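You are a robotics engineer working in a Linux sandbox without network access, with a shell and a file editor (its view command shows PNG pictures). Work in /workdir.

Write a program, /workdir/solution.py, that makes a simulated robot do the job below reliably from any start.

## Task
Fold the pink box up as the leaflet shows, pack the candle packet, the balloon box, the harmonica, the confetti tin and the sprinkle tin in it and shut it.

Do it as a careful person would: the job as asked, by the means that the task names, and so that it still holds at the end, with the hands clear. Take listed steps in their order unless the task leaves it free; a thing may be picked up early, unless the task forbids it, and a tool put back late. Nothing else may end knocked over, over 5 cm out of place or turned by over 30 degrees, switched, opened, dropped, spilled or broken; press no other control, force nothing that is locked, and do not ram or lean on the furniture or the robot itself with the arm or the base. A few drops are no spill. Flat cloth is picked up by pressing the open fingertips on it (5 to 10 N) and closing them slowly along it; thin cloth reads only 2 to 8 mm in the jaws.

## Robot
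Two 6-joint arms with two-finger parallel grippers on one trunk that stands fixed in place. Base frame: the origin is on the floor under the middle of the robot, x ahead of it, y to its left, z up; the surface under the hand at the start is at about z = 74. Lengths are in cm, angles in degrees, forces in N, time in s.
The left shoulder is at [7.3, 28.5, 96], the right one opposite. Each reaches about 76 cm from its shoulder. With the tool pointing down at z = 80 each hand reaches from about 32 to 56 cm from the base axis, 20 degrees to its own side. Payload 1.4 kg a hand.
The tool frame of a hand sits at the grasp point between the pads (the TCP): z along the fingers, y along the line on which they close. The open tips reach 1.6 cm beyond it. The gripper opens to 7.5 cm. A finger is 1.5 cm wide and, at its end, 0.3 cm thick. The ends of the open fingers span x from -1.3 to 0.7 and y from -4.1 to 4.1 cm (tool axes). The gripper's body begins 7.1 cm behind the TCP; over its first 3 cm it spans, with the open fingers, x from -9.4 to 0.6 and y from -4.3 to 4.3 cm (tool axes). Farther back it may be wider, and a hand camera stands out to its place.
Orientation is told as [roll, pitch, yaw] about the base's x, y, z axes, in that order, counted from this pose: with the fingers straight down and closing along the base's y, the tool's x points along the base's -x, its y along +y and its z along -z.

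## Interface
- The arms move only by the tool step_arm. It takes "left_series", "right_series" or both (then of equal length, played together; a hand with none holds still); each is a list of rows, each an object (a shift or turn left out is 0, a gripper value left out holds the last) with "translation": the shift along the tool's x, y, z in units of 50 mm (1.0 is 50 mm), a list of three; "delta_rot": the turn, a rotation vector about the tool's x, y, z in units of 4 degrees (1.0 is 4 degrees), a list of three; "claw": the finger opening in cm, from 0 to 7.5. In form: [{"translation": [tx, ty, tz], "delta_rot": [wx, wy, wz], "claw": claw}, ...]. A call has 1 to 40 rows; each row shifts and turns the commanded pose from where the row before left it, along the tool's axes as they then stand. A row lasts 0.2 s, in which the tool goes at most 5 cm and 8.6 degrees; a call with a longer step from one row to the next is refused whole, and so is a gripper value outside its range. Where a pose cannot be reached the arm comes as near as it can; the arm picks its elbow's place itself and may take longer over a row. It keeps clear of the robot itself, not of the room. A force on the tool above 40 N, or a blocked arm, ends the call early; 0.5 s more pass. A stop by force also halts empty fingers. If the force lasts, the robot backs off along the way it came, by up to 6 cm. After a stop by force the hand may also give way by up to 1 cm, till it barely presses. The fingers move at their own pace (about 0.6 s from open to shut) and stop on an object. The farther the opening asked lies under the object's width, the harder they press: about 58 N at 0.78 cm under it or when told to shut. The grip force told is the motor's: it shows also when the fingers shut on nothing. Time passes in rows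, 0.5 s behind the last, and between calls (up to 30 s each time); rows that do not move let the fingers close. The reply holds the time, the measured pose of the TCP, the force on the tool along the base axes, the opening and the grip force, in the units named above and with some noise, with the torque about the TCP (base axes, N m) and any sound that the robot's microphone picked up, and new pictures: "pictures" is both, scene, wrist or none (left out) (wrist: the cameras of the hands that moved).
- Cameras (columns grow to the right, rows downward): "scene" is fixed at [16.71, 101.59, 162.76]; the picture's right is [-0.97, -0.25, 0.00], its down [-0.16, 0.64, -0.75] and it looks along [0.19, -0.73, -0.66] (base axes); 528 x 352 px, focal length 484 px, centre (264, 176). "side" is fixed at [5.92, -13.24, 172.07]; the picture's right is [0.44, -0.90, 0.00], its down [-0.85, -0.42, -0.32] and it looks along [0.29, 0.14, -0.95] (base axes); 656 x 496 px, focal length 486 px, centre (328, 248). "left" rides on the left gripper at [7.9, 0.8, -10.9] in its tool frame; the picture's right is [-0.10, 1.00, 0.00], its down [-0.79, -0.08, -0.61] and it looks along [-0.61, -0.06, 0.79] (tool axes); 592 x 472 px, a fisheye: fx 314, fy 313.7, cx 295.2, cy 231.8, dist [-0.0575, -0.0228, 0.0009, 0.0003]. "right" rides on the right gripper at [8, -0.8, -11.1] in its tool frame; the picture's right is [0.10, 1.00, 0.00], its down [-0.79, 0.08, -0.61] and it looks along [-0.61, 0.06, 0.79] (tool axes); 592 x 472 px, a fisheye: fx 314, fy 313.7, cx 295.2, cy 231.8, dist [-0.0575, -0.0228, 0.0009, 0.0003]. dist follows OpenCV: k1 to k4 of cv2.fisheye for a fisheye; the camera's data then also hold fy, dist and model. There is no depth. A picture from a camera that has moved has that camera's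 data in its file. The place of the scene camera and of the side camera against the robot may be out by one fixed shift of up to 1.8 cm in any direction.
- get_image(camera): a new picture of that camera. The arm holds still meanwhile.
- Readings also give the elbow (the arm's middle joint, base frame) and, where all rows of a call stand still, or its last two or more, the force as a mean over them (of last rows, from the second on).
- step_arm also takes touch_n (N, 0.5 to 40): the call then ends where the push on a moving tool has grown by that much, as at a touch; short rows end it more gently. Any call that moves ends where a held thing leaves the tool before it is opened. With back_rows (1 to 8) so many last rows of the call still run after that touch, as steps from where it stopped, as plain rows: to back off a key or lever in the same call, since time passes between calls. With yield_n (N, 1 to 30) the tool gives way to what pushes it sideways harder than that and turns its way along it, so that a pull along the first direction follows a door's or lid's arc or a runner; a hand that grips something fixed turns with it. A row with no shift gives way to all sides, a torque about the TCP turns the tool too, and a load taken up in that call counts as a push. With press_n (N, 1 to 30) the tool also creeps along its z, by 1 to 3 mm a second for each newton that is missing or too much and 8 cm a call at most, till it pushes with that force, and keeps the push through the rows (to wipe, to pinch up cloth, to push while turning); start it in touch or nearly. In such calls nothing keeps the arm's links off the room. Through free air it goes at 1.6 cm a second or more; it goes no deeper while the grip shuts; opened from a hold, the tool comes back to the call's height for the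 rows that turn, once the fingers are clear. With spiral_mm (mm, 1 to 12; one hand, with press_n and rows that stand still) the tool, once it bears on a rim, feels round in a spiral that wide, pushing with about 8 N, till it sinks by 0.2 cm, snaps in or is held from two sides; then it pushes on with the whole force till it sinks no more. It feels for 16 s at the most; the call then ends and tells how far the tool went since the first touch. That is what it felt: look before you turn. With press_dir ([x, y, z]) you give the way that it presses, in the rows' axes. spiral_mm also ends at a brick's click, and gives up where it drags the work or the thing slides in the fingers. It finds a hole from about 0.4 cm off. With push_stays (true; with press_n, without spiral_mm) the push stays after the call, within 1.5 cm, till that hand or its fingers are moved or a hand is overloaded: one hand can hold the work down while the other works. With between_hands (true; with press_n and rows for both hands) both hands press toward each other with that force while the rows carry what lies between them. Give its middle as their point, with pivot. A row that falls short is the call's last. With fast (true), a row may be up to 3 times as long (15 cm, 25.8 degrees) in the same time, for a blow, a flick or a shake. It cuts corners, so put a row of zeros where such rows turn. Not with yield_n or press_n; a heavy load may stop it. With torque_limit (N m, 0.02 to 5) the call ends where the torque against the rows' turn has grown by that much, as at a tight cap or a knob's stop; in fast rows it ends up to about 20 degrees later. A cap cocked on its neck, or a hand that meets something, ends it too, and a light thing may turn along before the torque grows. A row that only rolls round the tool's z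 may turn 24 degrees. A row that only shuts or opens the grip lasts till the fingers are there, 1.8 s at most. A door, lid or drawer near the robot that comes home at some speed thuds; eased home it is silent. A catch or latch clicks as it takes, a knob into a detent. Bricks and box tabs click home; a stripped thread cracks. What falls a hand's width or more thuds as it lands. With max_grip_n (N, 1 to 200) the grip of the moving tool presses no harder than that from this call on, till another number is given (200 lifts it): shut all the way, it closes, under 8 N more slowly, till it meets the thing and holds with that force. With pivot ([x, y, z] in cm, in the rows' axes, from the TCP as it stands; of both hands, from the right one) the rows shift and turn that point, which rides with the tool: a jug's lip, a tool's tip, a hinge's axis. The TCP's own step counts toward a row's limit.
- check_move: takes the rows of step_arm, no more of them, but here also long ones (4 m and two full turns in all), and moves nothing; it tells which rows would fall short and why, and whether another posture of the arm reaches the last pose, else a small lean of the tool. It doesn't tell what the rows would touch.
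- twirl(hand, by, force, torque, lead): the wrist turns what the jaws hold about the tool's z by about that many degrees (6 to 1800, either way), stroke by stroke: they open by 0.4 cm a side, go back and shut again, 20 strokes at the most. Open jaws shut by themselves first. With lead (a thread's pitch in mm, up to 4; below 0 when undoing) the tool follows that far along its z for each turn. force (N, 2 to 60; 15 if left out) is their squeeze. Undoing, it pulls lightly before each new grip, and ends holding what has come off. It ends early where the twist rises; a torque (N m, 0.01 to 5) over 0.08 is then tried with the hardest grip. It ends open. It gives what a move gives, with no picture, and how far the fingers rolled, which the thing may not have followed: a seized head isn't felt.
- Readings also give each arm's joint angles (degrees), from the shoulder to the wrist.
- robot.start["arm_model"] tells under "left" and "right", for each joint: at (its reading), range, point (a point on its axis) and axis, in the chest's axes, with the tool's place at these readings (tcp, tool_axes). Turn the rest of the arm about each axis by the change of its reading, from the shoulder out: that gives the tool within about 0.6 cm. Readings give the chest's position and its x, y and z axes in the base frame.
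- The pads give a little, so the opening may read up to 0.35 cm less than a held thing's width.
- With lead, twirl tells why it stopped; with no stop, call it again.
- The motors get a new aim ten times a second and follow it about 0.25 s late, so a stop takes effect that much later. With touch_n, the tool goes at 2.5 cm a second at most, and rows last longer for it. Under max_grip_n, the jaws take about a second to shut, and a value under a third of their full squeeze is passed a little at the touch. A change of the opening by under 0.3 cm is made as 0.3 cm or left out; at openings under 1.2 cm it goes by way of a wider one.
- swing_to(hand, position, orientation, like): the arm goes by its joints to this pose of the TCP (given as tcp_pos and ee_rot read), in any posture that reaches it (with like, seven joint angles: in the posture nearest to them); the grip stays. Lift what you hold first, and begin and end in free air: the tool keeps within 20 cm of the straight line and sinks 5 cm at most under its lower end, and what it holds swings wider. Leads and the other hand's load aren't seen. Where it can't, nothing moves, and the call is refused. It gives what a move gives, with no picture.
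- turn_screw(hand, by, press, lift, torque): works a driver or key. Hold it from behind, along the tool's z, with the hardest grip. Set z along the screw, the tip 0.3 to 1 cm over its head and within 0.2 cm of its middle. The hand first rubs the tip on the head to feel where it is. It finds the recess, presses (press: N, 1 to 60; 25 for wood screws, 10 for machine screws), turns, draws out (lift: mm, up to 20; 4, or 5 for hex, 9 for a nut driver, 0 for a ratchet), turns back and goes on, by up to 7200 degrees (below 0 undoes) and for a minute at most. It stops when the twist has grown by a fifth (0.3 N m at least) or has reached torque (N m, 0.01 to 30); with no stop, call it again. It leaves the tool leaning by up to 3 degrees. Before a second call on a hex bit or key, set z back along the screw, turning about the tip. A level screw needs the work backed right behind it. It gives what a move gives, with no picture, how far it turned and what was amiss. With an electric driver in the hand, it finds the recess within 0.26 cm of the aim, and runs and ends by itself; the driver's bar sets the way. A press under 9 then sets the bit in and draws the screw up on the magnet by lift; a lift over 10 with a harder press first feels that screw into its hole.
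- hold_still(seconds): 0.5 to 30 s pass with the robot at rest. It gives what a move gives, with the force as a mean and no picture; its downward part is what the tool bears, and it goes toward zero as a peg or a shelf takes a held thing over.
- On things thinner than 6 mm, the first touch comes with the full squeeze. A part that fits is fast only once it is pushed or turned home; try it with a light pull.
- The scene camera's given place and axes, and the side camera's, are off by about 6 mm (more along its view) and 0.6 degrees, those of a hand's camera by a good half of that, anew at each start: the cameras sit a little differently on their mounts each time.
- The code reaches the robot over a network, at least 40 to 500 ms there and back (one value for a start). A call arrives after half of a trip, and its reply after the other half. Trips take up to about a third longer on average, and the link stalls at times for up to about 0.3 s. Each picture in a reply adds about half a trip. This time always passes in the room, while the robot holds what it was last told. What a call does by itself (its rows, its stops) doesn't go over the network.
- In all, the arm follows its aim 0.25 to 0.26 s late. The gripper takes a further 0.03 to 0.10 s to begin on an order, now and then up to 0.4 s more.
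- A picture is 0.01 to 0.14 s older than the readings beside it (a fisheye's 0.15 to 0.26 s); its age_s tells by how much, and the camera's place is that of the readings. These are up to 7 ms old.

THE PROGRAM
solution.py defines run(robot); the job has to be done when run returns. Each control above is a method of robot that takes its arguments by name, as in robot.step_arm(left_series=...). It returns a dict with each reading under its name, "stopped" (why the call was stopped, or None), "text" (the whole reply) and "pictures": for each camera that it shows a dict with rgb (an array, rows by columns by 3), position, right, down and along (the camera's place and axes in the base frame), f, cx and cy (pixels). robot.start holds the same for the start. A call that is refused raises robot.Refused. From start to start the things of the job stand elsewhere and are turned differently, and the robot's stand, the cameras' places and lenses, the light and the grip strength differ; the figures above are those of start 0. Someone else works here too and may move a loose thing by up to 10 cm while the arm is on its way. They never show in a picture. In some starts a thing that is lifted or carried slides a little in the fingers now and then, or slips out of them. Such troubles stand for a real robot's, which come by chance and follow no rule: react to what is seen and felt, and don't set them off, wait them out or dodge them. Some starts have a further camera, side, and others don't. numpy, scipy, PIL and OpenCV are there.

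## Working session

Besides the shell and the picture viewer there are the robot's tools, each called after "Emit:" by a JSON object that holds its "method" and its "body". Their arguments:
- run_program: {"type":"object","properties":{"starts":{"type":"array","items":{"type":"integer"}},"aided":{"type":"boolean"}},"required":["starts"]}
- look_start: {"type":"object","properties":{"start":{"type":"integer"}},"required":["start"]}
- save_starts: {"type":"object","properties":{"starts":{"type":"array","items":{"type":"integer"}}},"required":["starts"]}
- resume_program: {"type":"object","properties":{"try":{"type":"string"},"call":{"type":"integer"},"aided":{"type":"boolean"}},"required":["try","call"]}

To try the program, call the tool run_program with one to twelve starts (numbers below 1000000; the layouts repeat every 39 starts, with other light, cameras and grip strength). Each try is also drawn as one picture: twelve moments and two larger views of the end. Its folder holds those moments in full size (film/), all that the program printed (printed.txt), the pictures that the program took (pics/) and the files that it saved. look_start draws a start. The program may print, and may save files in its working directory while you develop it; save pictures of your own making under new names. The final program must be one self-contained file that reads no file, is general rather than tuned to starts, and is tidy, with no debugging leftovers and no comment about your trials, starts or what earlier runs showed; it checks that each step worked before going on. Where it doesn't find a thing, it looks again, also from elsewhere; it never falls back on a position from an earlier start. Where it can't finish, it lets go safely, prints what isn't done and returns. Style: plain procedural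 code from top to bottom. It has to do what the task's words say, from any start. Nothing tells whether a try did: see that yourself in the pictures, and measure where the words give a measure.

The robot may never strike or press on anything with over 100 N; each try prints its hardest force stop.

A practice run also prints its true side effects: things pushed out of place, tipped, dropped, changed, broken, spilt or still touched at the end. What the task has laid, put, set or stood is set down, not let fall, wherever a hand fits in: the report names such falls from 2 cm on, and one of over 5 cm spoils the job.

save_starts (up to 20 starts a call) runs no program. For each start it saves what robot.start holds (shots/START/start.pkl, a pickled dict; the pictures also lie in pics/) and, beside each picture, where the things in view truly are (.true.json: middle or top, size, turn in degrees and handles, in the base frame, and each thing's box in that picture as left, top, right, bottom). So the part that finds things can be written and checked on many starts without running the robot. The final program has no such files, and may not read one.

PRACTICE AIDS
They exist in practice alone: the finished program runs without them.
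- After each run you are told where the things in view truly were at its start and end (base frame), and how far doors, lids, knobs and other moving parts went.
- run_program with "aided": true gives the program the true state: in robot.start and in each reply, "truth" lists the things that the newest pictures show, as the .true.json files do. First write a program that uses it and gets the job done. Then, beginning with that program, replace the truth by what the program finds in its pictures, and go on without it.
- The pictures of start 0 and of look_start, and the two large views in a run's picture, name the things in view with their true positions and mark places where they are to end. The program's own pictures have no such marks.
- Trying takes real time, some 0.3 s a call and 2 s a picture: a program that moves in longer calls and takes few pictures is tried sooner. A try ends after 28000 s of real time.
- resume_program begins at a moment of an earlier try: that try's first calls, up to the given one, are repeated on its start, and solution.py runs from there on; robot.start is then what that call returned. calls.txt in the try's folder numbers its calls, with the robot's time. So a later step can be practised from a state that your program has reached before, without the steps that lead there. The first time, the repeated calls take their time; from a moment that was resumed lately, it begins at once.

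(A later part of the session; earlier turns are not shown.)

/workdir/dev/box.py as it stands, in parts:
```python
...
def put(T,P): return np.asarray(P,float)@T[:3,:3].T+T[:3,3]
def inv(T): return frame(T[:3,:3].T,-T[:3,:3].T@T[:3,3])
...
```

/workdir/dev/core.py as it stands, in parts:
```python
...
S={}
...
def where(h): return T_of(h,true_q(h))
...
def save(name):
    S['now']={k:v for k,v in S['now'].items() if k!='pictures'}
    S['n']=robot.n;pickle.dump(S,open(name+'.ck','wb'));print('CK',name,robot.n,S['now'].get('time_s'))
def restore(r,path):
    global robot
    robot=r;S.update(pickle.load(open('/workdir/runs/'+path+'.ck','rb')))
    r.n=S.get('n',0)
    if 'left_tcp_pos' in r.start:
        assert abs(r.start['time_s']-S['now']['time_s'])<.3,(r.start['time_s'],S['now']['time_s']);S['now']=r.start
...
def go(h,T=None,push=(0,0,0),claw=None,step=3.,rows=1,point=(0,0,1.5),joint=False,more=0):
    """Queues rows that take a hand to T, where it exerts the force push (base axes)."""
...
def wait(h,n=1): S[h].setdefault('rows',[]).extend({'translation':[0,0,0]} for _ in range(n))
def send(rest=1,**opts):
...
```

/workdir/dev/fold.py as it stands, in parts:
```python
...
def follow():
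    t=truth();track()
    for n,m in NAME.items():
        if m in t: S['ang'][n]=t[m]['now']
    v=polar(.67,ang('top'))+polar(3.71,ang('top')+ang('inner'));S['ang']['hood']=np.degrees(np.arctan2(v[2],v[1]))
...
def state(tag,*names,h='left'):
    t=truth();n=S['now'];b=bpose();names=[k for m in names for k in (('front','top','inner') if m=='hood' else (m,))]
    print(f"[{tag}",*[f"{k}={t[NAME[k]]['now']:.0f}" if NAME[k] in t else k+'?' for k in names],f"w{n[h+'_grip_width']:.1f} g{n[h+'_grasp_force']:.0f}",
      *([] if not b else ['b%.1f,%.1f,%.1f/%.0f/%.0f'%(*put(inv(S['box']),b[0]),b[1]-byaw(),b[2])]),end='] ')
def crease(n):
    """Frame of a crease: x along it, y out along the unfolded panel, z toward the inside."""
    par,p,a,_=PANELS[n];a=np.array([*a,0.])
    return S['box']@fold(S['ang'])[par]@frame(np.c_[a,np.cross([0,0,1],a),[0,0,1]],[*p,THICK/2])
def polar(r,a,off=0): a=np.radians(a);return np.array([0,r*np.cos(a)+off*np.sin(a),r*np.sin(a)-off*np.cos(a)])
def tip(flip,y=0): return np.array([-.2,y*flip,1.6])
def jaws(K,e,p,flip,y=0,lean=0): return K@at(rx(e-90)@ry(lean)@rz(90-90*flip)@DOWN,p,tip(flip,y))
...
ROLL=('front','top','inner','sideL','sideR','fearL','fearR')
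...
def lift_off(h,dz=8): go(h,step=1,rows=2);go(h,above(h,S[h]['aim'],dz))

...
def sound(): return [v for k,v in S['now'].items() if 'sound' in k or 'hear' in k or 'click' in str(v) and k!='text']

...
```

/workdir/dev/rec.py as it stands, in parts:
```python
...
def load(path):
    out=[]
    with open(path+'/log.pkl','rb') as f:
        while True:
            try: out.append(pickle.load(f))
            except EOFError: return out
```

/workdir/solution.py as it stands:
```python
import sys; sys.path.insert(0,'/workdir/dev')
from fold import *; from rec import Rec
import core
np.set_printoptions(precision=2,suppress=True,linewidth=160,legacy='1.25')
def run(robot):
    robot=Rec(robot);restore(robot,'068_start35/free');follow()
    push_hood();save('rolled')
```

```bash
cd /workdir && cat dev/fold.py
```

```text
from core import *
import core
NAME={'sideL':'left side','sideR':'right side','fearL':'left front ear','fearR':'right front ear','bearL':'left back ear','bearR':'right back ear',
 'front':'front wall','top':'wall top','inner':'inner wall','back':'back wall','lid':'lid','flap':'lid flap','wingL':'left lid wing','wingR':'right lid wing'}
def follow():
    t=truth();track()
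    for n,m in NAME.items():
        if m in t: S['ang'][n]=t[m]['now']
    v=polar(.67,ang('top'))+polar(3.71,ang('top')+ang('inner'));S['ang']['hood']=np.degrees(np.arctan2(v[2],v[1]))
def ang(n): return S['ang'].get(n,0.)
def state(tag,*names,h='left'):
    t=truth();n=S['now'];b=bpose();names=[k for m in names for k in (('front','top','inner') if m=='hood' else (m,))]
    print(f"[{tag}",*[f"{k}={t[NAME[k]]['now']:.0f}" if NAME[k] in t else k+'?' for k in names],f"w{n[h+'_grip_width']:.1f} g{n[h+'_grasp_force']:.0f}",
      *([] if not b else ['b%.1f,%.1f,%.1f/%.0f/%.0f'%(*put(inv(S['box']),b[0]),b[1]-byaw(),b[2])]),end='] ')
def crease(n):
    """Frame of a crease: x along it, y out along the unfolded panel, z toward the inside."""
    par,p,a,_=PANELS[n];a=np.array([*a,0.])
    return S['box']@fold(S['ang'])[par]@frame(np.c_[a,np.cross([0,0,1],a),[0,0,1]],[*p,THICK/2])
def polar(r,a,off=0): a=np.radians(a);return np.array([0,r*np.cos(a)+off*np.sin(a),r*np.sin(a)-off*np.cos(a)])
def tip(flip,y=0): return np.array([-.2,y*flip,1.6])
def jaws(K,e,p,flip,y=0,lean=0): return K@at(rx(e-90)@ry(lean)@rz(90-90*flip)@DOWN,p,tip(flip,y))
def ease(h,T):
    q=q_of(h,T)
    return -99 if q is None else min(margin(q),3*((balls(h,q)[7:,0]-RADII[7:]).min()-17))
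def hop(h,T,claw=None,dz=6.):
    """Goes to T from above."""
    top=max(S[h]['aim'][2,3],T[2,3]+dz,TABLE+9)
    if top>S[h]['aim'][2,3]+.5: go(h,above(h,S[h]['aim'],top-S[h]['aim'][2,3]))
    route(h,above(h,T,top-T[2,3]),claw);A=S[h]['aim']
    if g:=set().union(*[graze(blend(A,T,s),S[h]['claw']) for s in np.linspace(0,1,25)])-{'base'}: print('\n  !! hop grazes',g)
    go(h,shift(T,[0,0,1]));go(h,T,step=.6)
def finger_points(w):
    return np.array([(.65-u*(1.6+.35*d),s*(w/2+v*min(2.3,.35+.42*d)),1.6-d) for s in(1,-1) for d in np.arange(0,8,.3) for u in(0,.5,1) for v in(0,1)])
BODY=np.array([(x,y,z) for x in np.linspace(-9.4,.6,11) for y in np.linspace(-4.3,4.3,7) for z in(-7.1,-8.5,-10)]+[(8+x,y,-11.3+z) for x in(-2,0,2) for y in(-2.5,0,2.5) for z in(-2,0,1.5)])
def graze(T,w,tol=.2):
    P=put(inv(S['box'])@T,BODY if w is None else finger_points(w));out=set()
    for n,F in fold(S['ang']).items():
        Q=put(inv(F),P);poly=np.array(PANELS[n][3],np.float32)
        if any(cv2.pointPolygonTest(poly,(float(x),float(y)),False)>0 for x,y,_ in Q[np.abs(Q[:,2]-THICK/2)<tol]): out.add(n)
    return out
def route(h,T,claw=None):
    """Goes to T by the joints, bending the way round the other arm if need be."""
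    O=balls(other(h),q_of(other(h),S[other(h)]['aim']));a,b=q_of(h,S[h]['aim']),q_of(h,T);best=[]
    for aside in(0,4,8,12):
        bend=np.array([-aside*1.2,0,0,0,0,0]);way=[a+(b-a)*s+bend*min(1,3*s,3-3*s) for s in np.linspace(0,1,10)]
        best.append((min(2.5,*[clearance(balls(h,q),O) for q in way[1:-1]])-aside/100,aside,way))
    _,aside,way=max(best)
    for q in (way[3::3] if aside else way[-1:]): go(h,T_of(h,q),claw=claw,joint=True)
def raise_side(n,h='left',N=28):
    K=crease(n);flip=max((1,-1),key=lambda f:min(ease(h,jaws(K,e,[0,-2,0],f)) for e in(88,120)))
    def P(e,w,d,z=.07,N=N,lat=0,claw=-1,**k):
        go(h,jaws(K,e,[0,-d,z],flip,-w/2),push=K[:3,:3]@[0,-lat,-N],point=tip(flip,-w/2),claw=w if claw==-1 else claw,**k)
    hop(h,jaws(K,87,[0,-.9,1],flip,-2.8),claw=5.6);send(pictures='wrist')
    for k in range(9):
        follow();K=crease(n);th=ang(n)
        if th<4:
            P(86.5,5.6,.9,1,N=0,step=1);P(86.5,5.6,.9,N=0,step=.5);P(86.5,5.6,.9,step=.5,rows=4);send()
            P(86.5,4.7,.6,step=2,claw=0);send(rest=5,max_grip_n=12 if th<3 else 16);state('sq',n)
            w=S['now'][h+'_grip_width'];e=106 if th<3 else 118;P(e,w,.6,step=.4,claw=None);send();state('top',n)
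            P(e,5.6,.6,1.5,N=0,step=1);send(max_grip_n=200);state('open',n);print();continue
        o=3.9*np.sin(np.radians(th));P(88,7.5,3.1,1.5,N=0,step=2);P(88,7.5,3.1,N=0,step=.5);P(88,7.5,3.1,step=.5,rows=4)
        P(88,2.65+3.9*np.cos(np.radians(th)),3.1,step=.5,rows=2,lat=3)
        for a in th+np.array([.35,.7,1])*min(42,25+th):
            v=polar(3.9,a)[1:]+[2.8,-.27];D=np.linalg.norm(v);w=np.sqrt(D*D-o*o)-.15;phi=np.degrees(np.arctan2(v[1],v[0])-np.arcsin(o/D))
            P(90+phi,w,3.1,step=.9,lat=4)
        send();state('top',n);last=th>25
        if last:
            for w in np.arange(w-.6,2.4,-.6): phi*=.7;P(90+phi,w,3.1,step=.9,lat=4)
            send();state('slid',n)
        P(90+phi,7.5,3.1,step=.9,rows=4);P(90,7.5,3.1,1.5,N=0,step=1);send();state('open',n);print()
        if last: follow();return
def pinch_side(n,x=0,h='left',flip=None):
    K=crease(n);flip=flip or max((1,-1),key=lambda f:min(ease(h,jaws(K,e,[x,0,0],f)) for e in(80,112)))
    hop(h,jaws(K,90,[x,2.3,.6],flip),claw=5.6);go(h,jaws(K,90,[x,.4,.6],flip),claw=1.6,step=.4);go(h,jaws(K,90,[x,0,.6],flip),claw=0);wait(h,2)
    return flip
def let_go(n,flip,x=0,h='left'):
    K=crease(n);go(h,jaws(K,90,[x,1.8,.8],flip),claw=5,step=1,rows=3);go(h,jaws(K,90,[x,1.8,5.5],flip))
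def sweep_ear(n,h='left',N=25):
    sx,sy=(-1 if n[-1]=='L' else 1),(-1 if n[0]=='f' else 1)
    def pose(az,w,flip,z=0):
        out=np.array([sx*np.cos(np.radians(az)),sy*np.sin(np.radians(az)),0]);K=S['box']@frame(np.c_[np.cross(out,[0,0,1]),out,[0,0,1]],[sx*(9.65-2.2),sy*(6.33-2.),.2+z])
        return jaws(K,94,[0,0,0],flip,-w/2)
    flip=max((1,-1),key=lambda f:min(ease(h,pose(az,4,f)) for az in(38,100)))
    hop(h,pose(38,7.5,flip),claw=7.5);go(h,push=[0,0,-N],point=tip(flip,-3.75),step=.5,rows=3);send(pictures='wrist');state('in',n,'side'+n[-1])
    for az,w in((48,6.),(65,5.),(85,3.5),(100,2.),(100,.8)):
        go(h,pose(az,w,flip),push=[0,0,-N],point=tip(flip,-w/2),claw=w,step=.5);send();state(az,n,'side'+n[-1])
    go(h,pose(100,6,flip),push=[0,0,-N],point=tip(flip,-3),claw=6,step=.9,rows=3);go(h,pose(100,6,flip,1),step=1);go(h,pose(100,6,flip,7));send(pictures='wrist');state('out',n,'side'+n[-1]);print(flip);follow()
def carry(n,x,y,yaw,at_x=0,h='left'):
    B=S['gauge']@frame(rz(yaw),[x,y,74]);K=crease(n)
    f=max((1,-1),key=lambda f:min(ease(h,D@jaws(K,90,[at_x,0,0],f)) for D in(np.eye(4),B@inv(S['box']))))
    pinch_side(n,at_x,h,f);send();S['box']=B;K=crease(n)
    go(h,jaws(K,90,[at_x,0,.6],f),push=[0,0,-1],step=1.5)
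    let_go(n,f,at_x,h);send(pictures='wrist');state('rest',n);follow();print()
def about(K,a,T): return K@frame(rx(a))@inv(K)@T
def brake(n,side,betas,h='left'):
    K=crease(side);C=crease(n);x=np.clip(put(inv(K),C[:3,3])[0],-2.5,2.5);lean=-np.sign(x)*35
    def poses(f): T=jaws(K,90,[x,0,.9],f,lean=lean);return [T,*[about(C,-b,T) for b in betas]]
    f=max((1,-1),key=lambda f:min(ease(h,T) for T in poses(f)));P=poses(f);print(f,[round(ease(h,T)) for T in P])
    hop(h,jaws(K,90,[x,2.3,.9],f,lean=lean),claw=5.6);go(h,jaws(K,90,[x,.4,.9],f,lean=lean),claw=1.6,step=.4);go(h,P[0],claw=0);send(rest=3,pictures='wrist');state('pinch',side,n)
    for b,T in zip(betas,P[1:]):
        go(h,T,push=[0,0,-3],step=1.2);send();state(b,side,n,'top','inner')
    send_pics()
    for T in P[-2::-1]: go(h,T,step=1.5)
    go(h,jaws(K,90,[x,1.8,1],f,lean=lean),claw=5,step=1,rows=3);go(h,jaws(K,90,[x,1.8,7],f,lean=lean));send(pictures='wrist');state('rest',side,n,'top','inner');follow();print()
def send_pics(h='left'): wait(h);send(pictures='both')
ROLL=('front','top','inner','sideL','sideR','fearL','fearR')
def raise_front(h='left',x=0):
    K=crease('front');th=ang('front')+.5*ang('top')+.4*ang('inner');e=max(th+3,31);r=max(1.2,.95/np.sin(np.radians(th)))+.3
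    J=lambda e,p,y=0:jaws(K,e,p+[x,0,0],-1,y,30)
    hop(h,J(e,polar(10,th,.9),1.5),claw=3);go(h,J(e,polar(r,th,.4),1.5),step=1);send(pictures='wrist');state('in',*ROLL)
    go(h,J(e,polar(r,th,.25),.8),claw=1.6,step=.4);go(h,J(e,polar(r,e)),claw=0);wait(h,2);send();state('shut',*ROLL);print()
    for a in(60,90,105,120):
        for b in np.linspace(e,a,4)[1:]: go(h,J(b,polar(r,b)),push=[0,0,-6],step=1.2)
        e=a;send();state(a,*ROLL);print()
    for b in(105,90,75,60): go(h,J(b,polar(r,b)),step=1.2)
    go(h,claw=2);wait(h,2);go(h,J(60,polar(6,60)),step=1);send(pictures='wrist');state('rest',*ROLL);follow();print()
def strip(a,b,s): return polar(3.92,a)+polar(.67,(a+b)/2)+polar(s,b)
def pick(h,poses,leans=(0,15,30,38,-15,-30)):
    """The flip and lean at which a hand reaches all poses best."""
    O=balls(other(h),q_of(other(h),S[other(h)]['aim']))
    def room(T):
        q=q_of(h,T)
        if q is None: return -99
        b=balls(h,q);return min(margin(q),q[2]-25,3*clearance(b,O),6*((b[7:,0]-RADII[7:]).min()-17),10*((b[:-2,2]-RADII[:-2]).min()-74.3))
    best=max((min(15,*[room(T) for T in poses(f,l)])-abs(l)/10,f,l) for f in(1,-1) for l in leans)
    if best[0]<3: print('!! room',h,best)
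    return best[1:]
def anchor(x,y,N=15,h='left',e=130):
    K=S['box']@frame(rz(180),[x,y,THICK]);P=lambda f,l:[jaws(K,e,[0,0,.15],f,0,l)];f,l=pick(h,P,(20,30))
    hop(h,P(f,l)[0],claw=0);go(h,push=[0,0,-N],step=.5,rows=3)
def lift_off(h,dz=8): go(h,step=1,rows=2);go(h,above(h,S[h]['aim'],dz))

WIDTH={'sideL':3.9,'sideR':3.9,'wingL':2.88,'wingR':2.88,'flap':3.0,'inner':3.71,'hood':4.38}
ALONG={'wingL':17.5,'wingR':-17.5}
def hinge(n): return crease('top' if n=='hood' else n)@frame(p=[ALONG.get(n,0),0,0])
def ratchet(n,h='left',N=24,goal=24,d=3.):
    W=WIDTH[n];K=hinge(n);flip=max((1,-1),key=lambda f:min(ease(h,jaws(K,e,[0,-2,0],f)) for e in(88,115)))
    def P(e,w,d,z=.07,N=N,lat=0,claw=-1,**k):
        go(h,jaws(K,e,[0,-d,z],flip,-w/2),push=K[:3,:3]@[0,-lat,-N],point=tip(flip,-w/2),claw=w if claw==-1 else claw,**k)
    hop(h,jaws(K,87,[0,-.9,1],flip,-W/2-.85),claw=W+1.7);send(pictures='wrist')
    for k in range(7):
        follow();K=hinge(n);th=ang(n)
        if th>goal: return flip
        if th<4:
            P(86.5,W+1.7,.9,1,N=0,step=1);send();settle(h);P(86.5,W+1.7,.9,N=0,step=.5);P(86.5,W+1.7,.9,step=.5,rows=4);send()
            print(put(inv(K)@where(h),tip(flip,-W/2-.85)),end='')
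            P(86.5,W+.8,.6,step=2,claw=0);send(rest=5,max_grip_n=12 if th<3 else 16);state('sq',n,h=h)
            w=S['now'][h+'_grip_width'];e=106 if th<3 and n!='hood' else 116;P(e,w,.6,step=.4,claw=None);send();state('top',n,h=h)
            P(e,W+1.7,.6,1.5,N=0,step=1);send(max_grip_n=200);state('open',n,h=h);print();continue
        o=W*np.sin(np.radians(th));w=min(7.5,W+d+.7);P(88,w,d,1.5,N=0,step=2);P(88,w,d,N=0,step=.5);P(88,w,d,step=.5,rows=4)
        P(88,d-.45+W*np.cos(np.radians(th)),d,step=.5,rows=2,lat=3)
        for a in th+np.array([.35,.7,1])*min(42,28+th):
            v=polar(W,a)[1:]+[d-.3,-.27];D=np.linalg.norm(v);w=np.sqrt(D*D-o*o)-.15;phi=np.degrees(np.arctan2(v[1],v[0])-np.arcsin(o/D))
            P(90+phi,w,d,step=.9,lat=4)
        send();state('top',n,h=h)
        P(90+phi,7.5,d,step=.9,rows=4);P(90,7.5,d,1.5,N=0,step=1);send();state('open',n,h=h);print()
    follow();return flip


def overfold(n,steps,h='left',N=8,x=0,e=None,r=.8,deep=None):
    W=WIDTH[n];K=hinge(n);th=ang(n);e=e or min(90,th+28);root=np.array([x,0,0])+(polar(.67,35) if n=='hood' else 0);W-=.67*(n=='hood')
    flip,lean=pick(h,lambda f,l:[jaws(K,a,root+polar(r,a),f,0,l) for a in(e,90,max(steps))]+[jaws(K,e,root+polar(W+3,e),f,0,l)]);print(flip,lean)
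    J=lambda e,p,y=0:jaws(K,e,p+root,flip,y,lean)
    w=W*np.sin(np.radians(e-th))+1.6
    hop(h,J(e,polar(W+1.5,e,-.7),-w/2),claw=w);go(h,J(e,polar(r+.3,e,-.7),-w/2),step=1.2);send();settle(h)
    go(h,J(e,polar(r+.2,e,-.3),-.8),claw=1.6,step=.4);go(h,J(e,polar(r,e)),claw=0);wait(h,2);send();state('shut',n,h=h)
    for a in steps:
        for b in np.linspace(e,a,3)[1:]: go(h,J(b,polar(r,b)),push=[0,0,-N],step=1.2)
        e=a;send();D=inv(K)@where(h);state(a,n,h=h);print(round(np.degrees(np.arctan2(-D[2,2],-D[1,2]))),put(D,tip(flip)),K[:3,:3].T@S['now'][h+'_contact_force'])
    back=deep or max(70,.55*(e-10))
    for b in np.linspace(e,back,4)[1:]: go(h,J(b,polar(r,b)),step=1.5)
    go(h,claw=2.);wait(h,2)
    if deep:
        go(h,jaws(K,deep,[x,0,.15],flip,0,lean),push=[0,0,-8],step=.4);go(h,push=[0,0,-8],claw=0);wait(h,2);send();state('deep',n,h=h)
        go(h,J(80,polar(.5,80)),claw=3,step=.5)
    go(h,J(back,polar(W+2,back)),step=1.2);send(pictures='wrist');state('rest',n,h=h);print();follow()


def lift_front(h='right',x=0,N=22,f=-1,l=30):
    K=crease('front')@frame(p=[-x,0,0]);dz=.85*np.sin(np.radians(abs(l)));extra=np.zeros(6)
    def P(tag,e,y,z,F,w=7.5,side=1,gain=.6,**k):
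        go(h,jaws(K,e,np.r_[0,y,z]+polar(dz,e),f,side*w/2,l),push=K[:3,:3]@[0,-F[0],F[1]],point=tip(f,side*w/2),claw=w,step=.6,more=extra,**k)
        if tag: send();extra[:]+=gain*lack(h);state(tag,*ROLL,h=h);print((K[:3,:3].T@miss(h))[1:],(K[:3,:3].T@S['now'][h+'_contact_force']).round(0)[1:])
    hop(h,jaws(K,58,np.r_[0,7.4,1.]+polar(dz,58),f,3.75,l),claw=7.5);P('',58,5.6,.25,(0,0));send(pictures='wrist');settle(h)
    P('',58,4.3,.15,(0,0));P('push',58,4.3,.15,(5,0),gain=0)
    swing(h,K,lambda a:jaws(K,58+a/4,polar(4.2,a)+polar(dz,58+a/4),f,3.75,l),tip(f,3.75),82,4.5,lambda a:45+a/6,ROLL)
    extra*=0
    for phi in(55,28): p=polar(4.3,phi+2);P('',58+phi/4,p[1],p[2],(0,0))
    P('back',66,4.2,.7,(0,0))
    P('a',70,2.3,.7,(0,0))
    P('b',82,1.9,1.1,(3,1.5))
    P('c',90,1.,1.3,(5,1),6.4)
    P('d',91,.05,1.,(6,0),5.4)
    P('e',91,.05,.3,(6,0),5.4)
    P('',91,-5.35,.13,(6,-N),5.4,-1,rows=4);extra*=0;P('hold',91,-5.35,.13,(0,-N),5.4,-1,rows=2)
    return K,f,l
def stand_side(n,y=2.5,h='left',fl=None,z=1.5):
    K=crease(n)@frame(p=[y if n=='sideL' else -y,0,0])
    f,l=fl or pick(h,lambda f,l:[jaws(K,90,[0,0,z],f,0,l) for z in(1.3,8)],(0,15,30,45,-15,-30,-45));print(f,l)
    J=lambda y,z:jaws(K,90,[0,y,z],f,0,l)
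    hop(h,J(1.8,z),claw=4.6);send();settle(h);go(h,J(-1.9,z),claw=3.6,step=.4,push=K[:3,:3]@[0,-2,0]);wait(h,2);send(pictures='wrist');state('stood',*ROLL);print()
    return J
def release(J,h='left'):
    go(h,J(.6,2.5),claw=4,step=.6);go(h,J(1.,7));send(pictures='wrist');state('free',*ROLL);print()


def span(K,I,O,f,l,dz=0):
    """Jaw pose and opening that put the inner and outer fingertip at two points of a crease's cross-section."""
    v=np.subtract(O,I);w=np.hypot(*v);e=90+np.degrees(np.arctan2(v[1],v[0]));c=np.add(I,O)/2
    return jaws(K,e,np.r_[0,c]+polar(dz,e),f,0,l),w
def sound(): return [v for k,v in S['now'].items() if 'sound' in k or 'hear' in k or 'click' in str(v) and k!='text']

def hold_wall(n,y=0.,h='left',d=4.2,N=22,fl=None):
    K=crease(n)@frame(p=[y if n=='sideL' else -y,0,0])
    f,l=fl or pick(h,lambda f,l:[jaws(K,92,[0,-d,z],f,-3.5,l) for z in(.5,8)],(0,15,30,-15,-30));print(f,l);dz=.85*np.sin(np.radians(abs(l)))
    def P(w,z=.13,N=N,lat=0,**k): go(h,jaws(K,92,[0,-d,z+dz],f,-w/2,l),push=K[:3,:3]@[0,-lat,-N],point=tip(f,-w/2),claw=w,**k)
    hop(h,jaws(K,92,[0,-d,1+dz],f,-3.75,l),claw=7.5);send();settle(h);P(7.5,N=0,step=.5);P(7.5,step=.5,rows=4);P(d+.1,lat=3,step=.4);send(pictures='wrist');state('stood',*ROLL,'bearR');print()
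    return K,f,l
def poke_side(n,y=3.,h='left'):
    sx=-1 if n=='sideL' else 1;K=lambda x,z:S['box']@frame(rz(180),[sx*x,y,z])
    J=lambda x,z,f,l:jaws(K(x,z),112,[0,0,0],f,0,l);f,l=pick(h,lambda f,l:[J(x,2.6,f,l) for x in(13.5,10)],(30,));print(f,l)
    hop(h,J(14.3,2.3,f,l),claw=0);go(h,J(12.3,2.3,f,l),step=1);go(h,J(10.4,2.8,f,l),push=bdir([-sx*4,0,0]),step=.6);send(pictures='wrist');state('poke',*ROLL)
    go(h,J(13.5,2.8,f,l),step=1);go(h,above(h,S[h]['aim'],6));send();state('free',*ROLL);print()


def close_hood(h='right',x=0,f=-1,l=30):
    K=crease('front')@frame(p=[-x,0,0]);dz=.85*np.sin(np.radians(abs(l)))
    def P(tag,e,y,z,w,side,F=None,fix=True,**k):
        go(h,jaws(K,e,np.r_[0,y,z]+polar(dz,e),f,side*w/2,l),push=None if F is None else K[:3,:3]@[0,-F[0],F[1]],point=tip(f,side*w/2),claw=w,step=.6,**k)
        if tag:
            send();m=K[:3,:3].T@miss(h)
            if fix: trim(h,.3,1)
            state(tag,*ROLL,h=h);print(m[1:],put(inv(K)@where(h),tip(f,side*w/2))[1:],(K[:3,:3].T@S['now'][h+'_contact_force']).round(0),sound())
    P('',90,.13,.6,5.4,1,(3,0),rows=3)
    P('up',88,0,3.4,5.4,1,(3,1),False)
    P('ridge',88,-.5,4.9,5.4,1,(3,-1),False)
    P('on',88,-2.2,5.4,5.4,1,(3,-4),False)
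    P('press',86,-2.5,3.9,5.4,1,(1,-7))
    P('',84,-2.5,3.9,2,1);P('shut',88,-2.5,3.9,.1,1,rows=4)
    P('',105,-2.6,4.1,.1,-1);P('wide',110,-2.6,4.1,4.2,-1,rows=5,fix=False)
    P('down',84,-2.5,3.6,4.2,-1)
    P('45',86,-2.2,2.8,2.6,-1)
    P('70',90,-1.4,1.7,1.6,-1,(0,-2),False)
    P('90',90,-.8,1.2,.93,-1,(0,0),False)
    send_pics(h);save('rolled')
    P('sq',90,-.6,1.2,.5,-1,(0,0),False,rows=3)


def hood_pt(phi,t,i,s,off=0): return polar(3.92,phi)+polar(.67,phi+t)+polar(s,phi+t+i,off)
def unhold(h='left'):
    a=S[h];T=a['aim'];w=a['claw'];side=-np.sign((T[:3,1]@(T[:3,3]-S['box'][:3,3])))
    go(h,T@frame(p=[0,-side*(7.5-w)/2,0]),push=None,claw=7.5,step=.8,rows=3);lift_off(h,8)
def push_hood(h='left',x=6.,f=-1,l=-3):
    K=crease('front')@frame(p=np.array([-x,-.15,4.1]));E=lambda a:np.interp(a,(130,180,265),(152,145,139))
    spot=lambda a:polar(np.interp(a,(130,170),(3.3,2.9)),a)
    go(h,jaws(K,152,spot(110)+[0,-5,4],f,0,l),claw=0,joint=True);go(h,jaws(K,152,spot(118)+[0,0,1.3],f,0,l),step=1.5);send(pictures='wrist');settle(h)
    go(h,jaws(K,152,spot(125),f,0,l),step=.5);send()
    swing(h,K,lambda a:jaws(K,E(a),spot(a),f,0,l),tip(f),255,5,lambda a:max(10,165-a),ROLL,stride=16)
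    send_pics(h)


def stroke(n,flip,peak,h='left',N=24,d=3.,most=34):
    W=WIDTH[n];K=hinge(n);th=ang(n);o=W*np.sin(np.radians(th));w=min(7.5,W+d+.7)
    def P(e,w,z=.07,N=N,lat=0,**k): go(h,jaws(K,e,[0,-d,z],flip,-w/2),push=K[:3,:3]@[0,-lat,-N],point=tip(flip,-w/2),claw=w,**k)
    def touch(a):
        v=polar(W,a)[1:]+[d-.3,-.27];D=np.linalg.norm(v)
        return np.degrees(np.arctan2(v[1],v[0])-np.arcsin(min(o/D,1))),np.sqrt(max(D*D-o*o,0))-.15
    top=max(a for a in np.arange(th,peak+.1,1.) if touch(a)[0]<=most)
    P(88,w,1.5,N=0,step=2);P(88,w,N=0,step=.5);P(88,w,step=.5,rows=4);P(88,d-.45+W*np.cos(np.radians(th)),step=.5,rows=2,lat=3)
    for a in np.linspace(th,top,5)[1:]: phi,w=touch(a);P(90+phi,w,step=.9,lat=4)
    send();state('top%d'%top,n,h=h)
    P(90+phi,7.5,step=.9,rows=4);P(90,7.5,1.5,N=0,step=1);send();state('open',n,h=h);print();follow();return top

def ang_now(n): return truth().get(NAME[n],{}).get('now',999)

def swing(h,K,pose,point,goal,force,skew=lambda a:0,show=(),most=14,stride=18):
    """Pushes a panel round its crease; pose(a) puts the finger on it at angle a, and the push grows while the panel lags."""
    arm=lambda T:put(inv(K)@T,point)[1:]
    grid=np.arange(goal-160,goal+40,5.);table=np.unwrap([np.arctan2(*arm(pose(a))[::-1]) for a in grid]);mid=table[20]
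    now=lambda:float(np.interp((np.arctan2(*arm(where(h))[::-1])-mid+np.pi)%(2*np.pi)-np.pi+mid,table,grid))
    a=now();push=force/2
    for k in range(18):
        b=min(goal,a+(stride if k else stride/2));m=np.degrees(np.interp((a+b)/2,grid,table))
        go(h,pose(b),push=K[:3,:3]@polar(-push*np.tan(np.radians(skew(a))),m,-push),point=point,step=.6,rows=4);send(pictures='wrist');a=now();v=arm(where(h))
        state('%.0f>%.0f r%.1f F%.1f'%(b,a,np.hypot(*v),push),*show,h=h);print(sound())
        if a>goal-4: return True
        push=float(np.clip(push+(0 if k else force/2)+np.clip(1.5*np.radians(b-a)*np.hypot(*v),-.7,1.3),0,most))
    return False
```

```bash
cd /workdir && cat tools/dry.py tools/common.py tools/mont.py dev/rec.py; cat runs/070_start35/printed.txt; ls runs/070_start35 runs/070_start35/*/ | head -60
```

```text
"""Kinematics-only dry run of solution.py from a checkpoint."""
import sys,os,runpy;sys.path.insert(0,'/workdir/dev')
os.chdir('/workdir/tmp')
import fold as fold_,core,numpy as np
from core import *
class Fake:
    Refused=RuntimeError
    start={};n=0
    def reply(s):
        r=dict(S['now']);r['stopped']=None
        for h in HANDS:
            T=T_of(h,q_of(h,S[h]['aim'])-S[h]['off']);r[h+'_tcp_pos']=T[:3,3];r[h+'_ee_rot']=eul(T[:3,:3]);r[h+'_joint angles']=np.insert(q_of(h,T),2,0);r[h+'_grip_width']=S[h]['claw']
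        return r
    def step_arm(s,**k):
        s.n+=1;Q={}
        for h in HANDS:
            rows=k.get(h+'_series',[]);T=S[h]['cmd'];Q[h]=[]
            for r in rows[::-1]:
                assert np.linalg.norm(r['translation'])<1 and np.linalg.norm(r.get('delta_rot',0))<2.14,r
                q=q_of(h,T);Q[h].insert(0,q+S[h]['off']-S[h].get('sag',0))
                T=T@inv(frame(turn(4*np.array(r.get('delta_rot',[0,0,0.]))),5*np.array(r['translation'])))
        n=max(map(len,Q.values()));worst={}
        if n<40:
          for i in range(n):
            B=[balls(h,Q[h][i] if Q[h] else q_of(h,S[h]['aim'])) for h in HANDS];v={'arms':clearance(*B)}
            for h,b in zip(HANDS,B):
                if Q[h]: v['table '+h]=(b[:-2,2]-RADII[:-2]).min()-TABLE+.5;v['body '+h]=(b[7:,0]-RADII[7:]).min()-17
            for a,x in v.items():
                if x<worst.get(a,(0,))[0]: worst[a]=(round(float(x),1),i,n)
        for h in HANDS:
            if g:=set().union(*[fold_.graze(T_of(h,q),None,.6) for q in Q[h][::2]+Q[h][-1:]]): worst['body '+h]=g
        if worst: print('\n  !! call',s.n,worst)
        return s.reply()
    def hold_still(s,**k): return s.reply()
    def swing_to(s,**k): return s.reply()
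    def get_image(s,camera): return {'pictures':{camera:None}}
core.DRY=True
runpy.run_path('/workdir/solution.py')['run'](Fake())
import json,pickle,glob,numpy as np,cv2
from PIL import Image
def truth(s):
    th={}
    for f in glob.glob(f'/workdir/shots/{s}/pics/*.true.json'):
        for t in json.load(open(f))['things']: th[t['name']]=t
    return th
def start(s): return pickle.load(open(f'/workdir/shots/{s}/start.pkl','rb'))
def project(pic,P):
    P=np.asarray(P,float); d=P-np.array(pic['position'])
    x=d@np.array(pic['right']);y=d@np.array(pic['down']);z=d@np.array(pic['along'])
    if pic.get('model')=='fisheye':
        r=np.hypot(x,y)+1e-9; t=np.arctan2(r,z); k=pic['dist']
        td=t*(1+k[0]*t**2+k[1]*t**4+k[2]*t**6+k[3]*t**8)
        return np.stack([pic['cx']+pic['f']*td*x/r,pic['cy']+pic['fy']*td*y/r],-1)
    return np.stack([pic['cx']+pic['f']*x/z,pic['cy']+pic['f']*y/z],-1)
def ortho(pic,c,yaw,xr,yr,ppc,z):
    y=np.radians(yaw);R=np.array([[np.cos(y),-np.sin(y)],[np.sin(y),np.cos(y)]])
    u,v=np.meshgrid(np.arange(xr[0],xr[1],1/ppc),np.arange(yr[1],yr[0],-1/ppc))
    p=np.stack([u,v],-1)@R.T+np.array(c[:2])
    P=np.concatenate([p,np.full(u.shape+(1,),z)],-1)
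    q=project(pic,P).astype(np.float32)
    return cv2.remap(pic['rgb'],q[...,0],q[...,1],cv2.INTER_CUBIC)
import sys,glob,os
from PIL import Image,ImageDraw
def mont(files,cols,out='/workdir/tmp/a.png',scale=1.0,crop=None):
    ims=[Image.open(f).convert('RGB') for f in files]
    if crop: ims=[i.crop(crop) for i in ims]
    ims=[i.resize((int(i.width*scale),int(i.height*scale)),Image.LANCZOS) for i in ims]
    w=max(i.width for i in ims);h=max(i.height for i in ims)
    W=Image.new('RGB',(w*cols,h*((len(ims)+cols-1)//cols)))
    for k,(i,f) in enumerate(zip(ims,files)):
        ImageDraw.Draw(i).text((3,3),os.path.basename(f),fill=(255,255,0));W.paste(i,(w*(k%cols),h*(k//cols)))
    W.save(out)
if __name__=='__main__':
    mont(sys.argv[3:],int(sys.argv[1]),scale=float(sys.argv[2]))
import pickle, time
class Rec:
    """Records all calls into log.pkl in the run folder."""
    def __init__(s, robot):
        s.r=robot; s.start=robot.start; s.Refused=robot.Refused; s.f=open('log.pkl','wb'); s.n=0
        s.note('start',None,robot.start)
    def note(s,name,args,rep):
        pickle.dump((name,args,rep),s.f); s.f.flush()
    def __getattr__(s,name):
        fn=getattr(s.r,name)
        def call(**k):
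            rep=fn(**k); s.n+=1; s.note(name,k,rep); return rep
        return call
def load(path):
    out=[]
    with open(path+'/log.pkl','rb') as f:
        while True:
            try: out.append(pickle.load(f))
            except EOFError: return out
[132>135 r3.2 F2.5 front=86 top=51 inner=10 sideL=77 sideR=77 fearL=93 fearR=93 w0.0 g35 b0.4,0.4,0.1/1/0] []
[151>150 r3.2 F4.7 front=87 top=52 inner=16 sideL=77 sideR=77 fearL=94 fearR=94 w0.0 g36 b0.4,0.4,0.1/1/0] []
[166>155 r3.1 F4.9 front=87 top=54 inner=19 sideL=78 sideR=78 fearL=94 fearR=94 w0.0 g36 b0.4,0.4,0.1/1/0] []
[171>159 r3.1 F5.7 front=86 top=57 inner=18 sideL=79 sideR=79 fearL=94 fearR=94 w0.0 g35 b0.4,0.4,0.1/1/0] []
[175>164 r3.1 F6.8 front=86 top=60 inner=20 sideL=80 sideR=80 fearL=95 fearR=94 w0.0 g35 b0.4,0.4,0.1/1/0] []
[180>174 r3.0 F7.6 front=86 top=61 inner=29 sideL=81 sideR=81 fearL=94 fearR=94 w0.0 g36 b0.4,0.4,0.1/1/0] []
[190>180 r3.0 F8.1 front=86 top=62 inner=34 sideL=82 sideR=82 fearL=94 fearR=94 w0.0 g35 b0.4,0.4,0.1/1/0] []
[196>186 r3.0 F8.9 front=86 top=64 inner=39 sideL=83 sideR=83 fearL=94 fearR=93 w0.0 g35 b0.4,0.4,0.1/1/0] []
[202>215 r3.1 F9.7 front=86 top=82 inner=50 sideL=87 sideR=87 fearL=89 fearR? w0.0 g36 b0.4,0.4,0.1/1/0] []
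[231>216 r2.7 F9.0 front=86 top=82 inner=50 sideL=88 sideR=87 fearL=89 fearR? w0.0 g36 b0.4,0.4,0.1/1/0] []
[232>218 r2.6 F10.0 front=86 top=83 inner=49 sideL=88 sideR=88 fearL=89 fearR? w0.0 g36 b0.4,0.3,0.1/1/0] []
[234>219 r2.6 F11.0 front=86 top=84 inner=49 sideL=88 sideR=88 fearL=89 fearR? w0.0 g36 b0.4,0.3,0.1/1/0] []
[235>223 r2.4 F12.0 front=87 top=84 inner=50 sideL=88 sideR=88 fearL=89 fearR? w0.0 g36 b0.5,0.2,0.1/-0/0] []
[239>230 r2.1 F12.8 front=87 top=85 inner=52 sideL=88 sideR=88 fearL=89 fearR? w0.0 g36 b0.5,0.1,0.1/-0/0] []
[246>252 r1.7 F13.3 front=87 top=85 inner=60 sideL=88 sideR=88 fearL=89 fearR? w0.0 g35 b0.6,-0.2,0.1/-2/0] []
CK rolled 240 694.0
runs/070_start35:
calls.txt
film
film.png
log.pkl
pics
printed.txt
rolled.ck
solution.py

runs/070_start35/film/:
00_657s.png
01_657s.png
02_691s.png
03_691s.png
04_691s.png
05_691s.png
06_694s.png
07_694s.png
08_694s.png
09_694s.png
10_694s.png
11_694s.png

runs/070_start35/pics/:
284_left.json
284_left.png
285_left.json
285_left.png
287_left.json
287_left.png
288_left.json
288_left.png
289_left.json
289_left.png
290_left.json
290_left.png
291_left.json
291_left.png
292_left.json
292_left.png
293_left.json
293_left.png
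294_left.json
294_left.png
295_left.json
295_left.png
296_left.json
296_left.png
297_left.json
297_left.png
298_left.json
298_left.png
299_left.json
299_left.png
300_left.json
300_left.png
302_left.json
302_left.png
303_left.json
```

```bash
cd /workdir; ls runs/070_start35/pics/*.png | tail -5; python tools/mont.py 2 1.0 runs/070_start35/pics/284_left.png runs/070_start35/pics/296_left.png $(ls runs/070_start35/pics/*.png | tail -3) ; ls start0/pics
```

```text
runs/070_start35/pics/299_left.png
runs/070_start35/pics/300_left.png
runs/070_start35/pics/302_left.png
runs/070_start35/pics/303_left.png
runs/070_start35/pics/303_scene.png
000_left.json
000_left.png
000_right.json
000_right.png
000_scene.json
000_scene.png
000_side.json
000_side.png
```

View /workdir/runs/070_start35/film.png

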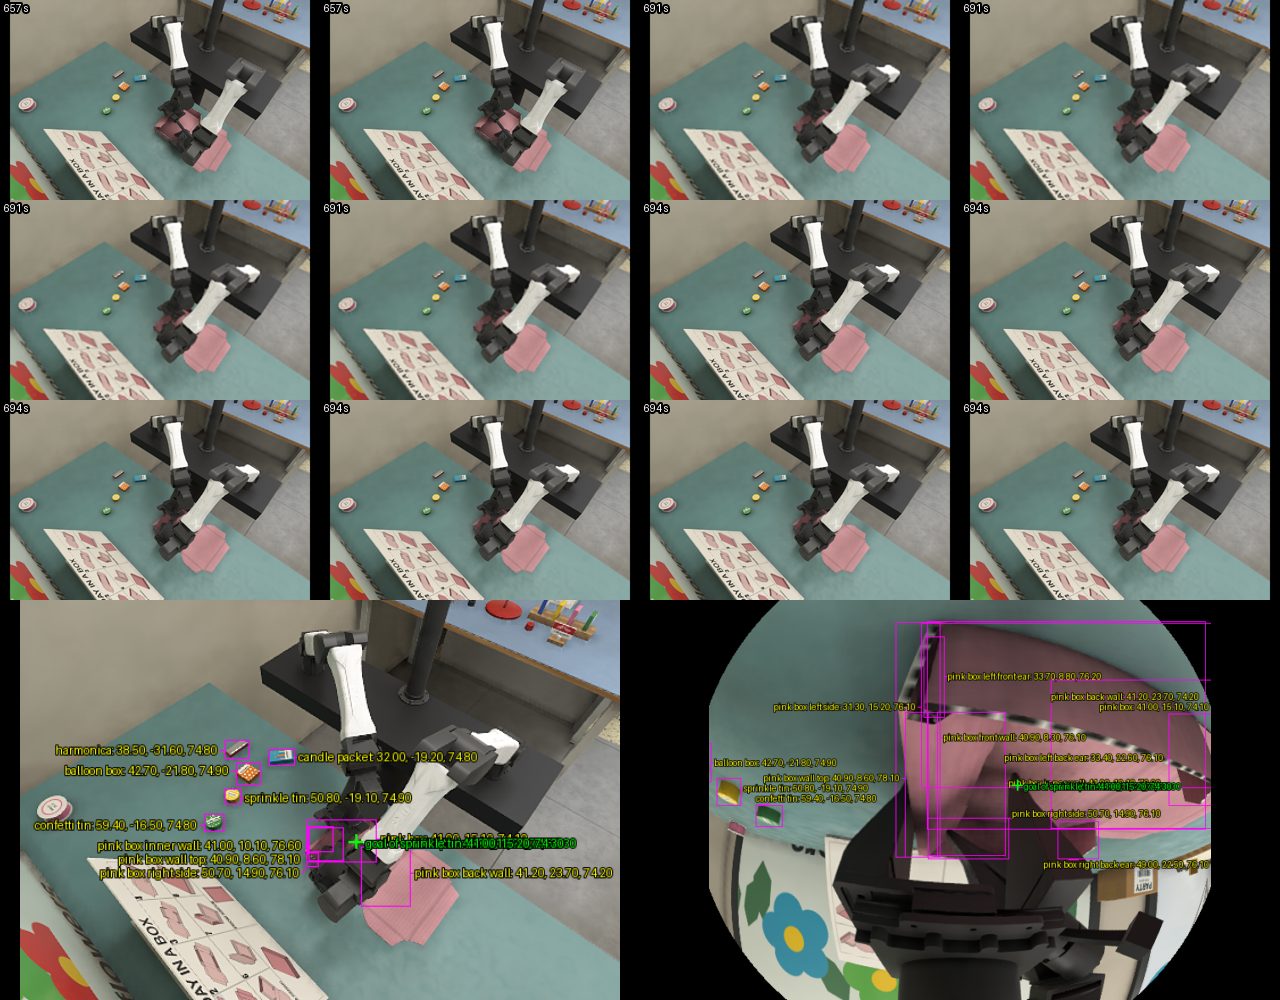

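```bash
cd /workdir && cat > solution.py <<'E'
import sys; sys.path.insert(0,'/workdir/dev')
from fold import *; from rec import Rec
import core
np.set_printoptions(precision=2,suppress=True,linewidth=160,legacy='1.25')
def run(robot):
    robot=Rec(robot);restore(robot,'070_start35/rolled');follow()
    h='right';K=crease('front');f,l=-1,30;dz=.85*np.sin(np.radians(l))
    def P(tag,w,z=.7,y=.1,e=90,**k):
        go(h,jaws(K,e,np.r_[0,y,z]+polar(dz,e),f,w/2,l),claw=w,step=.6,**k)
        if tag: send(pictures='wrist');state(tag,*ROLL,h=h);print(put(inv(K)@where(h),tip(f,w/2)),(K[:3,:3].T@S['now'][h+'_contact_force']).round(0),sound())
    go('left',push=None,more=-.45*S['left']['sag'],rows=3)
    P('unload',5.4,rows=4)
    P('3.2',3.2,rows=4)
    lift_off('left',7);send();state('off',*ROLL);print()
    for w in(2.4,1.7,1.2,.9,.6): P(w,w,rows=2)
    go(h,claw=2.);wait(h,2);send();go(h,claw=0);wait(h,4);send(pictures='wrist');state('full',*ROLL,h=h);print(S['now']['text'])
    save('squeezed')
    P('open',4,rows=3);lift_off(h);send(pictures='both');state('free',*ROLL,h=h)
E
python tools/dry.py 2>&1 | grep -E '!!|Error|line'
```

```text
  !! call 1 {'body right': {'inner', 'fearL', 'front', 'top'}}
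```

Emit:
{"method": "resume_program", "body": {"try": "070_start35", "call": 240, "aided": true}}

```text
start 35: the program crashed; ended at 695 s after 1 calls; force stops 0; side effects: bd box is still touched; bd box front is still touched; bd box inner is still touched; bd box right side is still touched; picture: runs/071_start35/film.png
truly, at the start (base frame, cm): pink box middle [40.7, 4.7, 74.1], turned 14.0 degrees; candle packet middle [32.0, -19.2, 74.8], turned -130.0 degrees; pink box inside top [40.6, 4.9, 74.3], turned 14.0 degrees; balloon box middle [42.7, -21.8, 74.9], turned 4.0 degrees; harmonica middle [38.5, -31.6, 74.8], turned -1.0 degrees; confetti tin middle [59.4, -16.5, 74.8], turned 159.0 degrees; sprinkle tin middle [50.8, -19.1, 74.9], turned -72.0 degrees; pink box left side middle [29.4, 1.9, 74.1], turned to 0.0 degrees (shut 90.0, open 0.0); pink box left back ear middle [27.4, 10.2, 74.1], turned to 0.0 degrees (shut 90.0, open 0.0); pink box left front ear middle [31.6, -6.6, 74.1], turned to 0.0 degrees (shut 90.0, open 0.0); pink box back wall middle [38.6, 13.1, 74.1], turned to -0.0 degrees (shut 90.0, open 0.0); pink box front wall middle [42.8, -3.7, 74.1], turned to -0.0 degrees (shut 90.0, open 0.0); pink box left lid wing middle [26.2, 18.6, 74.1], turned to 0.0 degrees (shut 90.0, open 0.0); pink box wall top middle [43.3, -5.9, 74.1], turned to -0.0 degrees (shut 90.0, open 0.0); pink box inner wall middle [43.9, -8.1, 74.1], turned to 0.0 degrees (shut 90.0, open 0.0); pink box lid middle [36.6, 20.9, 74.1], turned to -0.0 degrees (shut 90.0, open 0.0)
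truly, at the end (base frame, cm): pink box middle [41.0, 15.1, 74.1], turned -1.0 degrees; candle packet middle [32.0, -19.2, 74.8], turned -130.0 degrees; pink box inside top [41.0, 15.2, 74.3], turned -1.0 degrees; balloon box middle [42.7, -21.8, 74.9], turned 4.0 degrees; harmonica middle [38.5, -31.6, 74.8], turned -1.0 degrees; confetti tin middle [59.4, -16.5, 74.8], turned 159.0 degrees; sprinkle tin middle [50.8, -19.1, 74.9], turned -72.0 degrees; pink box inner wall middle [41.0, 10.1, 76.6], turned to 60.2 degrees (shut 90.0, open 0.0); pink box front wall middle [40.9, 8.3, 76.1], turned to 87.1 degrees (shut 90.0, open 0.0); pink box wall top middle [40.9, 8.6, 78.1], turned to 85.0 degrees (shut 90.0, open 0.0); pink box right side middle [50.7, 14.9, 76.1], turned to 88.4 degrees (shut 90.0, open 0.0); pink box left front ear middle [33.7, 8.8, 76.2], turned to 89.2 degrees (shut 90.0, open 0.0); pink box left side middle [31.3, 15.2, 76.1], turned to 88.4 degrees (shut 90.0, open 0.0); pink box right back ear middle [49.0, 22.5, 76.1], turned to 56.8 degrees (shut 90.0, open 0.0); pink box back wall middle [41.2, 23.7, 74.2], turned to 0.0 degrees (shut 90.0, open 0.0); pink box left back ear middle [33.4, 22.6, 76.1], turned to 59.5 degrees (shut 90.0, open 0.0)
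truly, parts that move: pink box left side turns from 90 (shut) to 0 (open) degrees: 0 at the start, 0 to 88.4 on the way, 88.4 at the end; pink box left back ear turns from 90 (shut) to 0 (open) degrees: 0 at the start, 0 to 59.5 on the way, 59.5 at the end; pink box left front ear turns from 90 (shut) to 0 (open) degrees: 0 at the start, 0 to 94.6 on the way, 89.2 at the end; pink box back wall turns from 90 (shut) to 0 (open) degrees: -0 at the start, -0 to -0 on the way, 0 at the end; pink box front wall turns from 90 (shut) to 0 (open) degrees: -0 at the start, -0 to 87.1 on the way, 87.1 at the end; pink box left lid wing turns from 90 (shut) to 0 (open) degrees: 0 at the start, 0 to 0 on the way, 0 at the end; pink box wall top turns from 90 (shut) to 0 (open) degrees: -0 at the start, -0 to 85.2 on the way, 85 at the end; pink box inner wall turns from 90 (shut) to 0 (open) degrees: 0 at the start, 0 to 60.2 on the way, 60.2 at the end
STOP None ['row 1 (row 1: the arm would meet the other arm; short by 3.7 cm and 7.0 degrees)']
Traceback (most recent call last):
  File "solution.py", line 12, in run
    P('unload',5.4,rows=4)
    ~^^^^^^^^^^^^^^^^^^^^^
  File "solution.py", line 10, in P
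    if tag: send(pictures='wrist');state(tag,*ROLL,h=h);print(put(inv(K)@where(h),tip(f,w/2)),(K[:3,:3].T@S['now'][h+'_contact_force']).round(0),sound())
            ~~~~^^^^^^^^^^^^^^^^^^
  File "/workdir/dev/core.py", line 199, in send
    if STRICT: raise RuntimeError('stopped')
               ^^^^^^^^^^^^^^^^^^^^^^^^^^^^^
RuntimeError: stopped
```

```bash
cd /workdir && python - <<'E'
import sys; sys.path.insert(0,'dev')
import rec
L=rec.load('runs/071_start35')
for n,a,r in L[1:]:
    print(r['text'][:1500])
E
```

```text
time_s: 695.0
left_tcp_pos: [46.67, 11.06, 77.88]
left_ee_rot: [-52.0, 4.8, 1.5]
left_contact_force: [-2.5, 7.1, 4.7]
left_moment: [0.13, -0.09, 0.07]
left_grip_width: 0.0
left_grasp_force: 35.1
left_joint angles: [7.1, 58.7, 0.0, 80.6, 34.5, 38.2, 14.1]
left_elbow: [30.4, 27.01, 109.71]
right_tcp_pos: [39.14, 11.38, 76.05]
right_ee_rot: [-0.7, -29.0, 4.0]
right_contact_force: [-0.3, -0.6, 19.6]
right_moment: [0.65, -0.15, -0.22]
right_grip_width: 5.44
right_grasp_force: 3.0
right_joint angles: [55.0, 59.5, 0.0, 66.8, 35.0, 112.6, 47.4]
right_elbow: [20.18, -9.71, 109.39]
right hand out of reach, approached as far as the arm can: row 1 (row 1: the arm would meet the other arm; short by 3.7 cm and 7.0 degrees)
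left joints allow a turn about the tool's z of: [110.0, -10.0]
right joints allow a turn about the tool's z of: [70.0, -10.0]
chest position: [-0.04, 0.0, 95.99]
chest axes: [[1.0, 0.0, 0.0004], [0.0, 1.0, 0.0], [-0.0004, 0.0, 1.0]]
stops so far: 3, the hardest at 40 N
```

```bash
cd /workdir && sed -i "s/more=-.45\*S\['left'\]\['sag'\],rows=3)/more=-.45*S['left']['sag'],rows=3);send();state('less',*ROLL);print()/" solution.py
```

```text
(no output)
```

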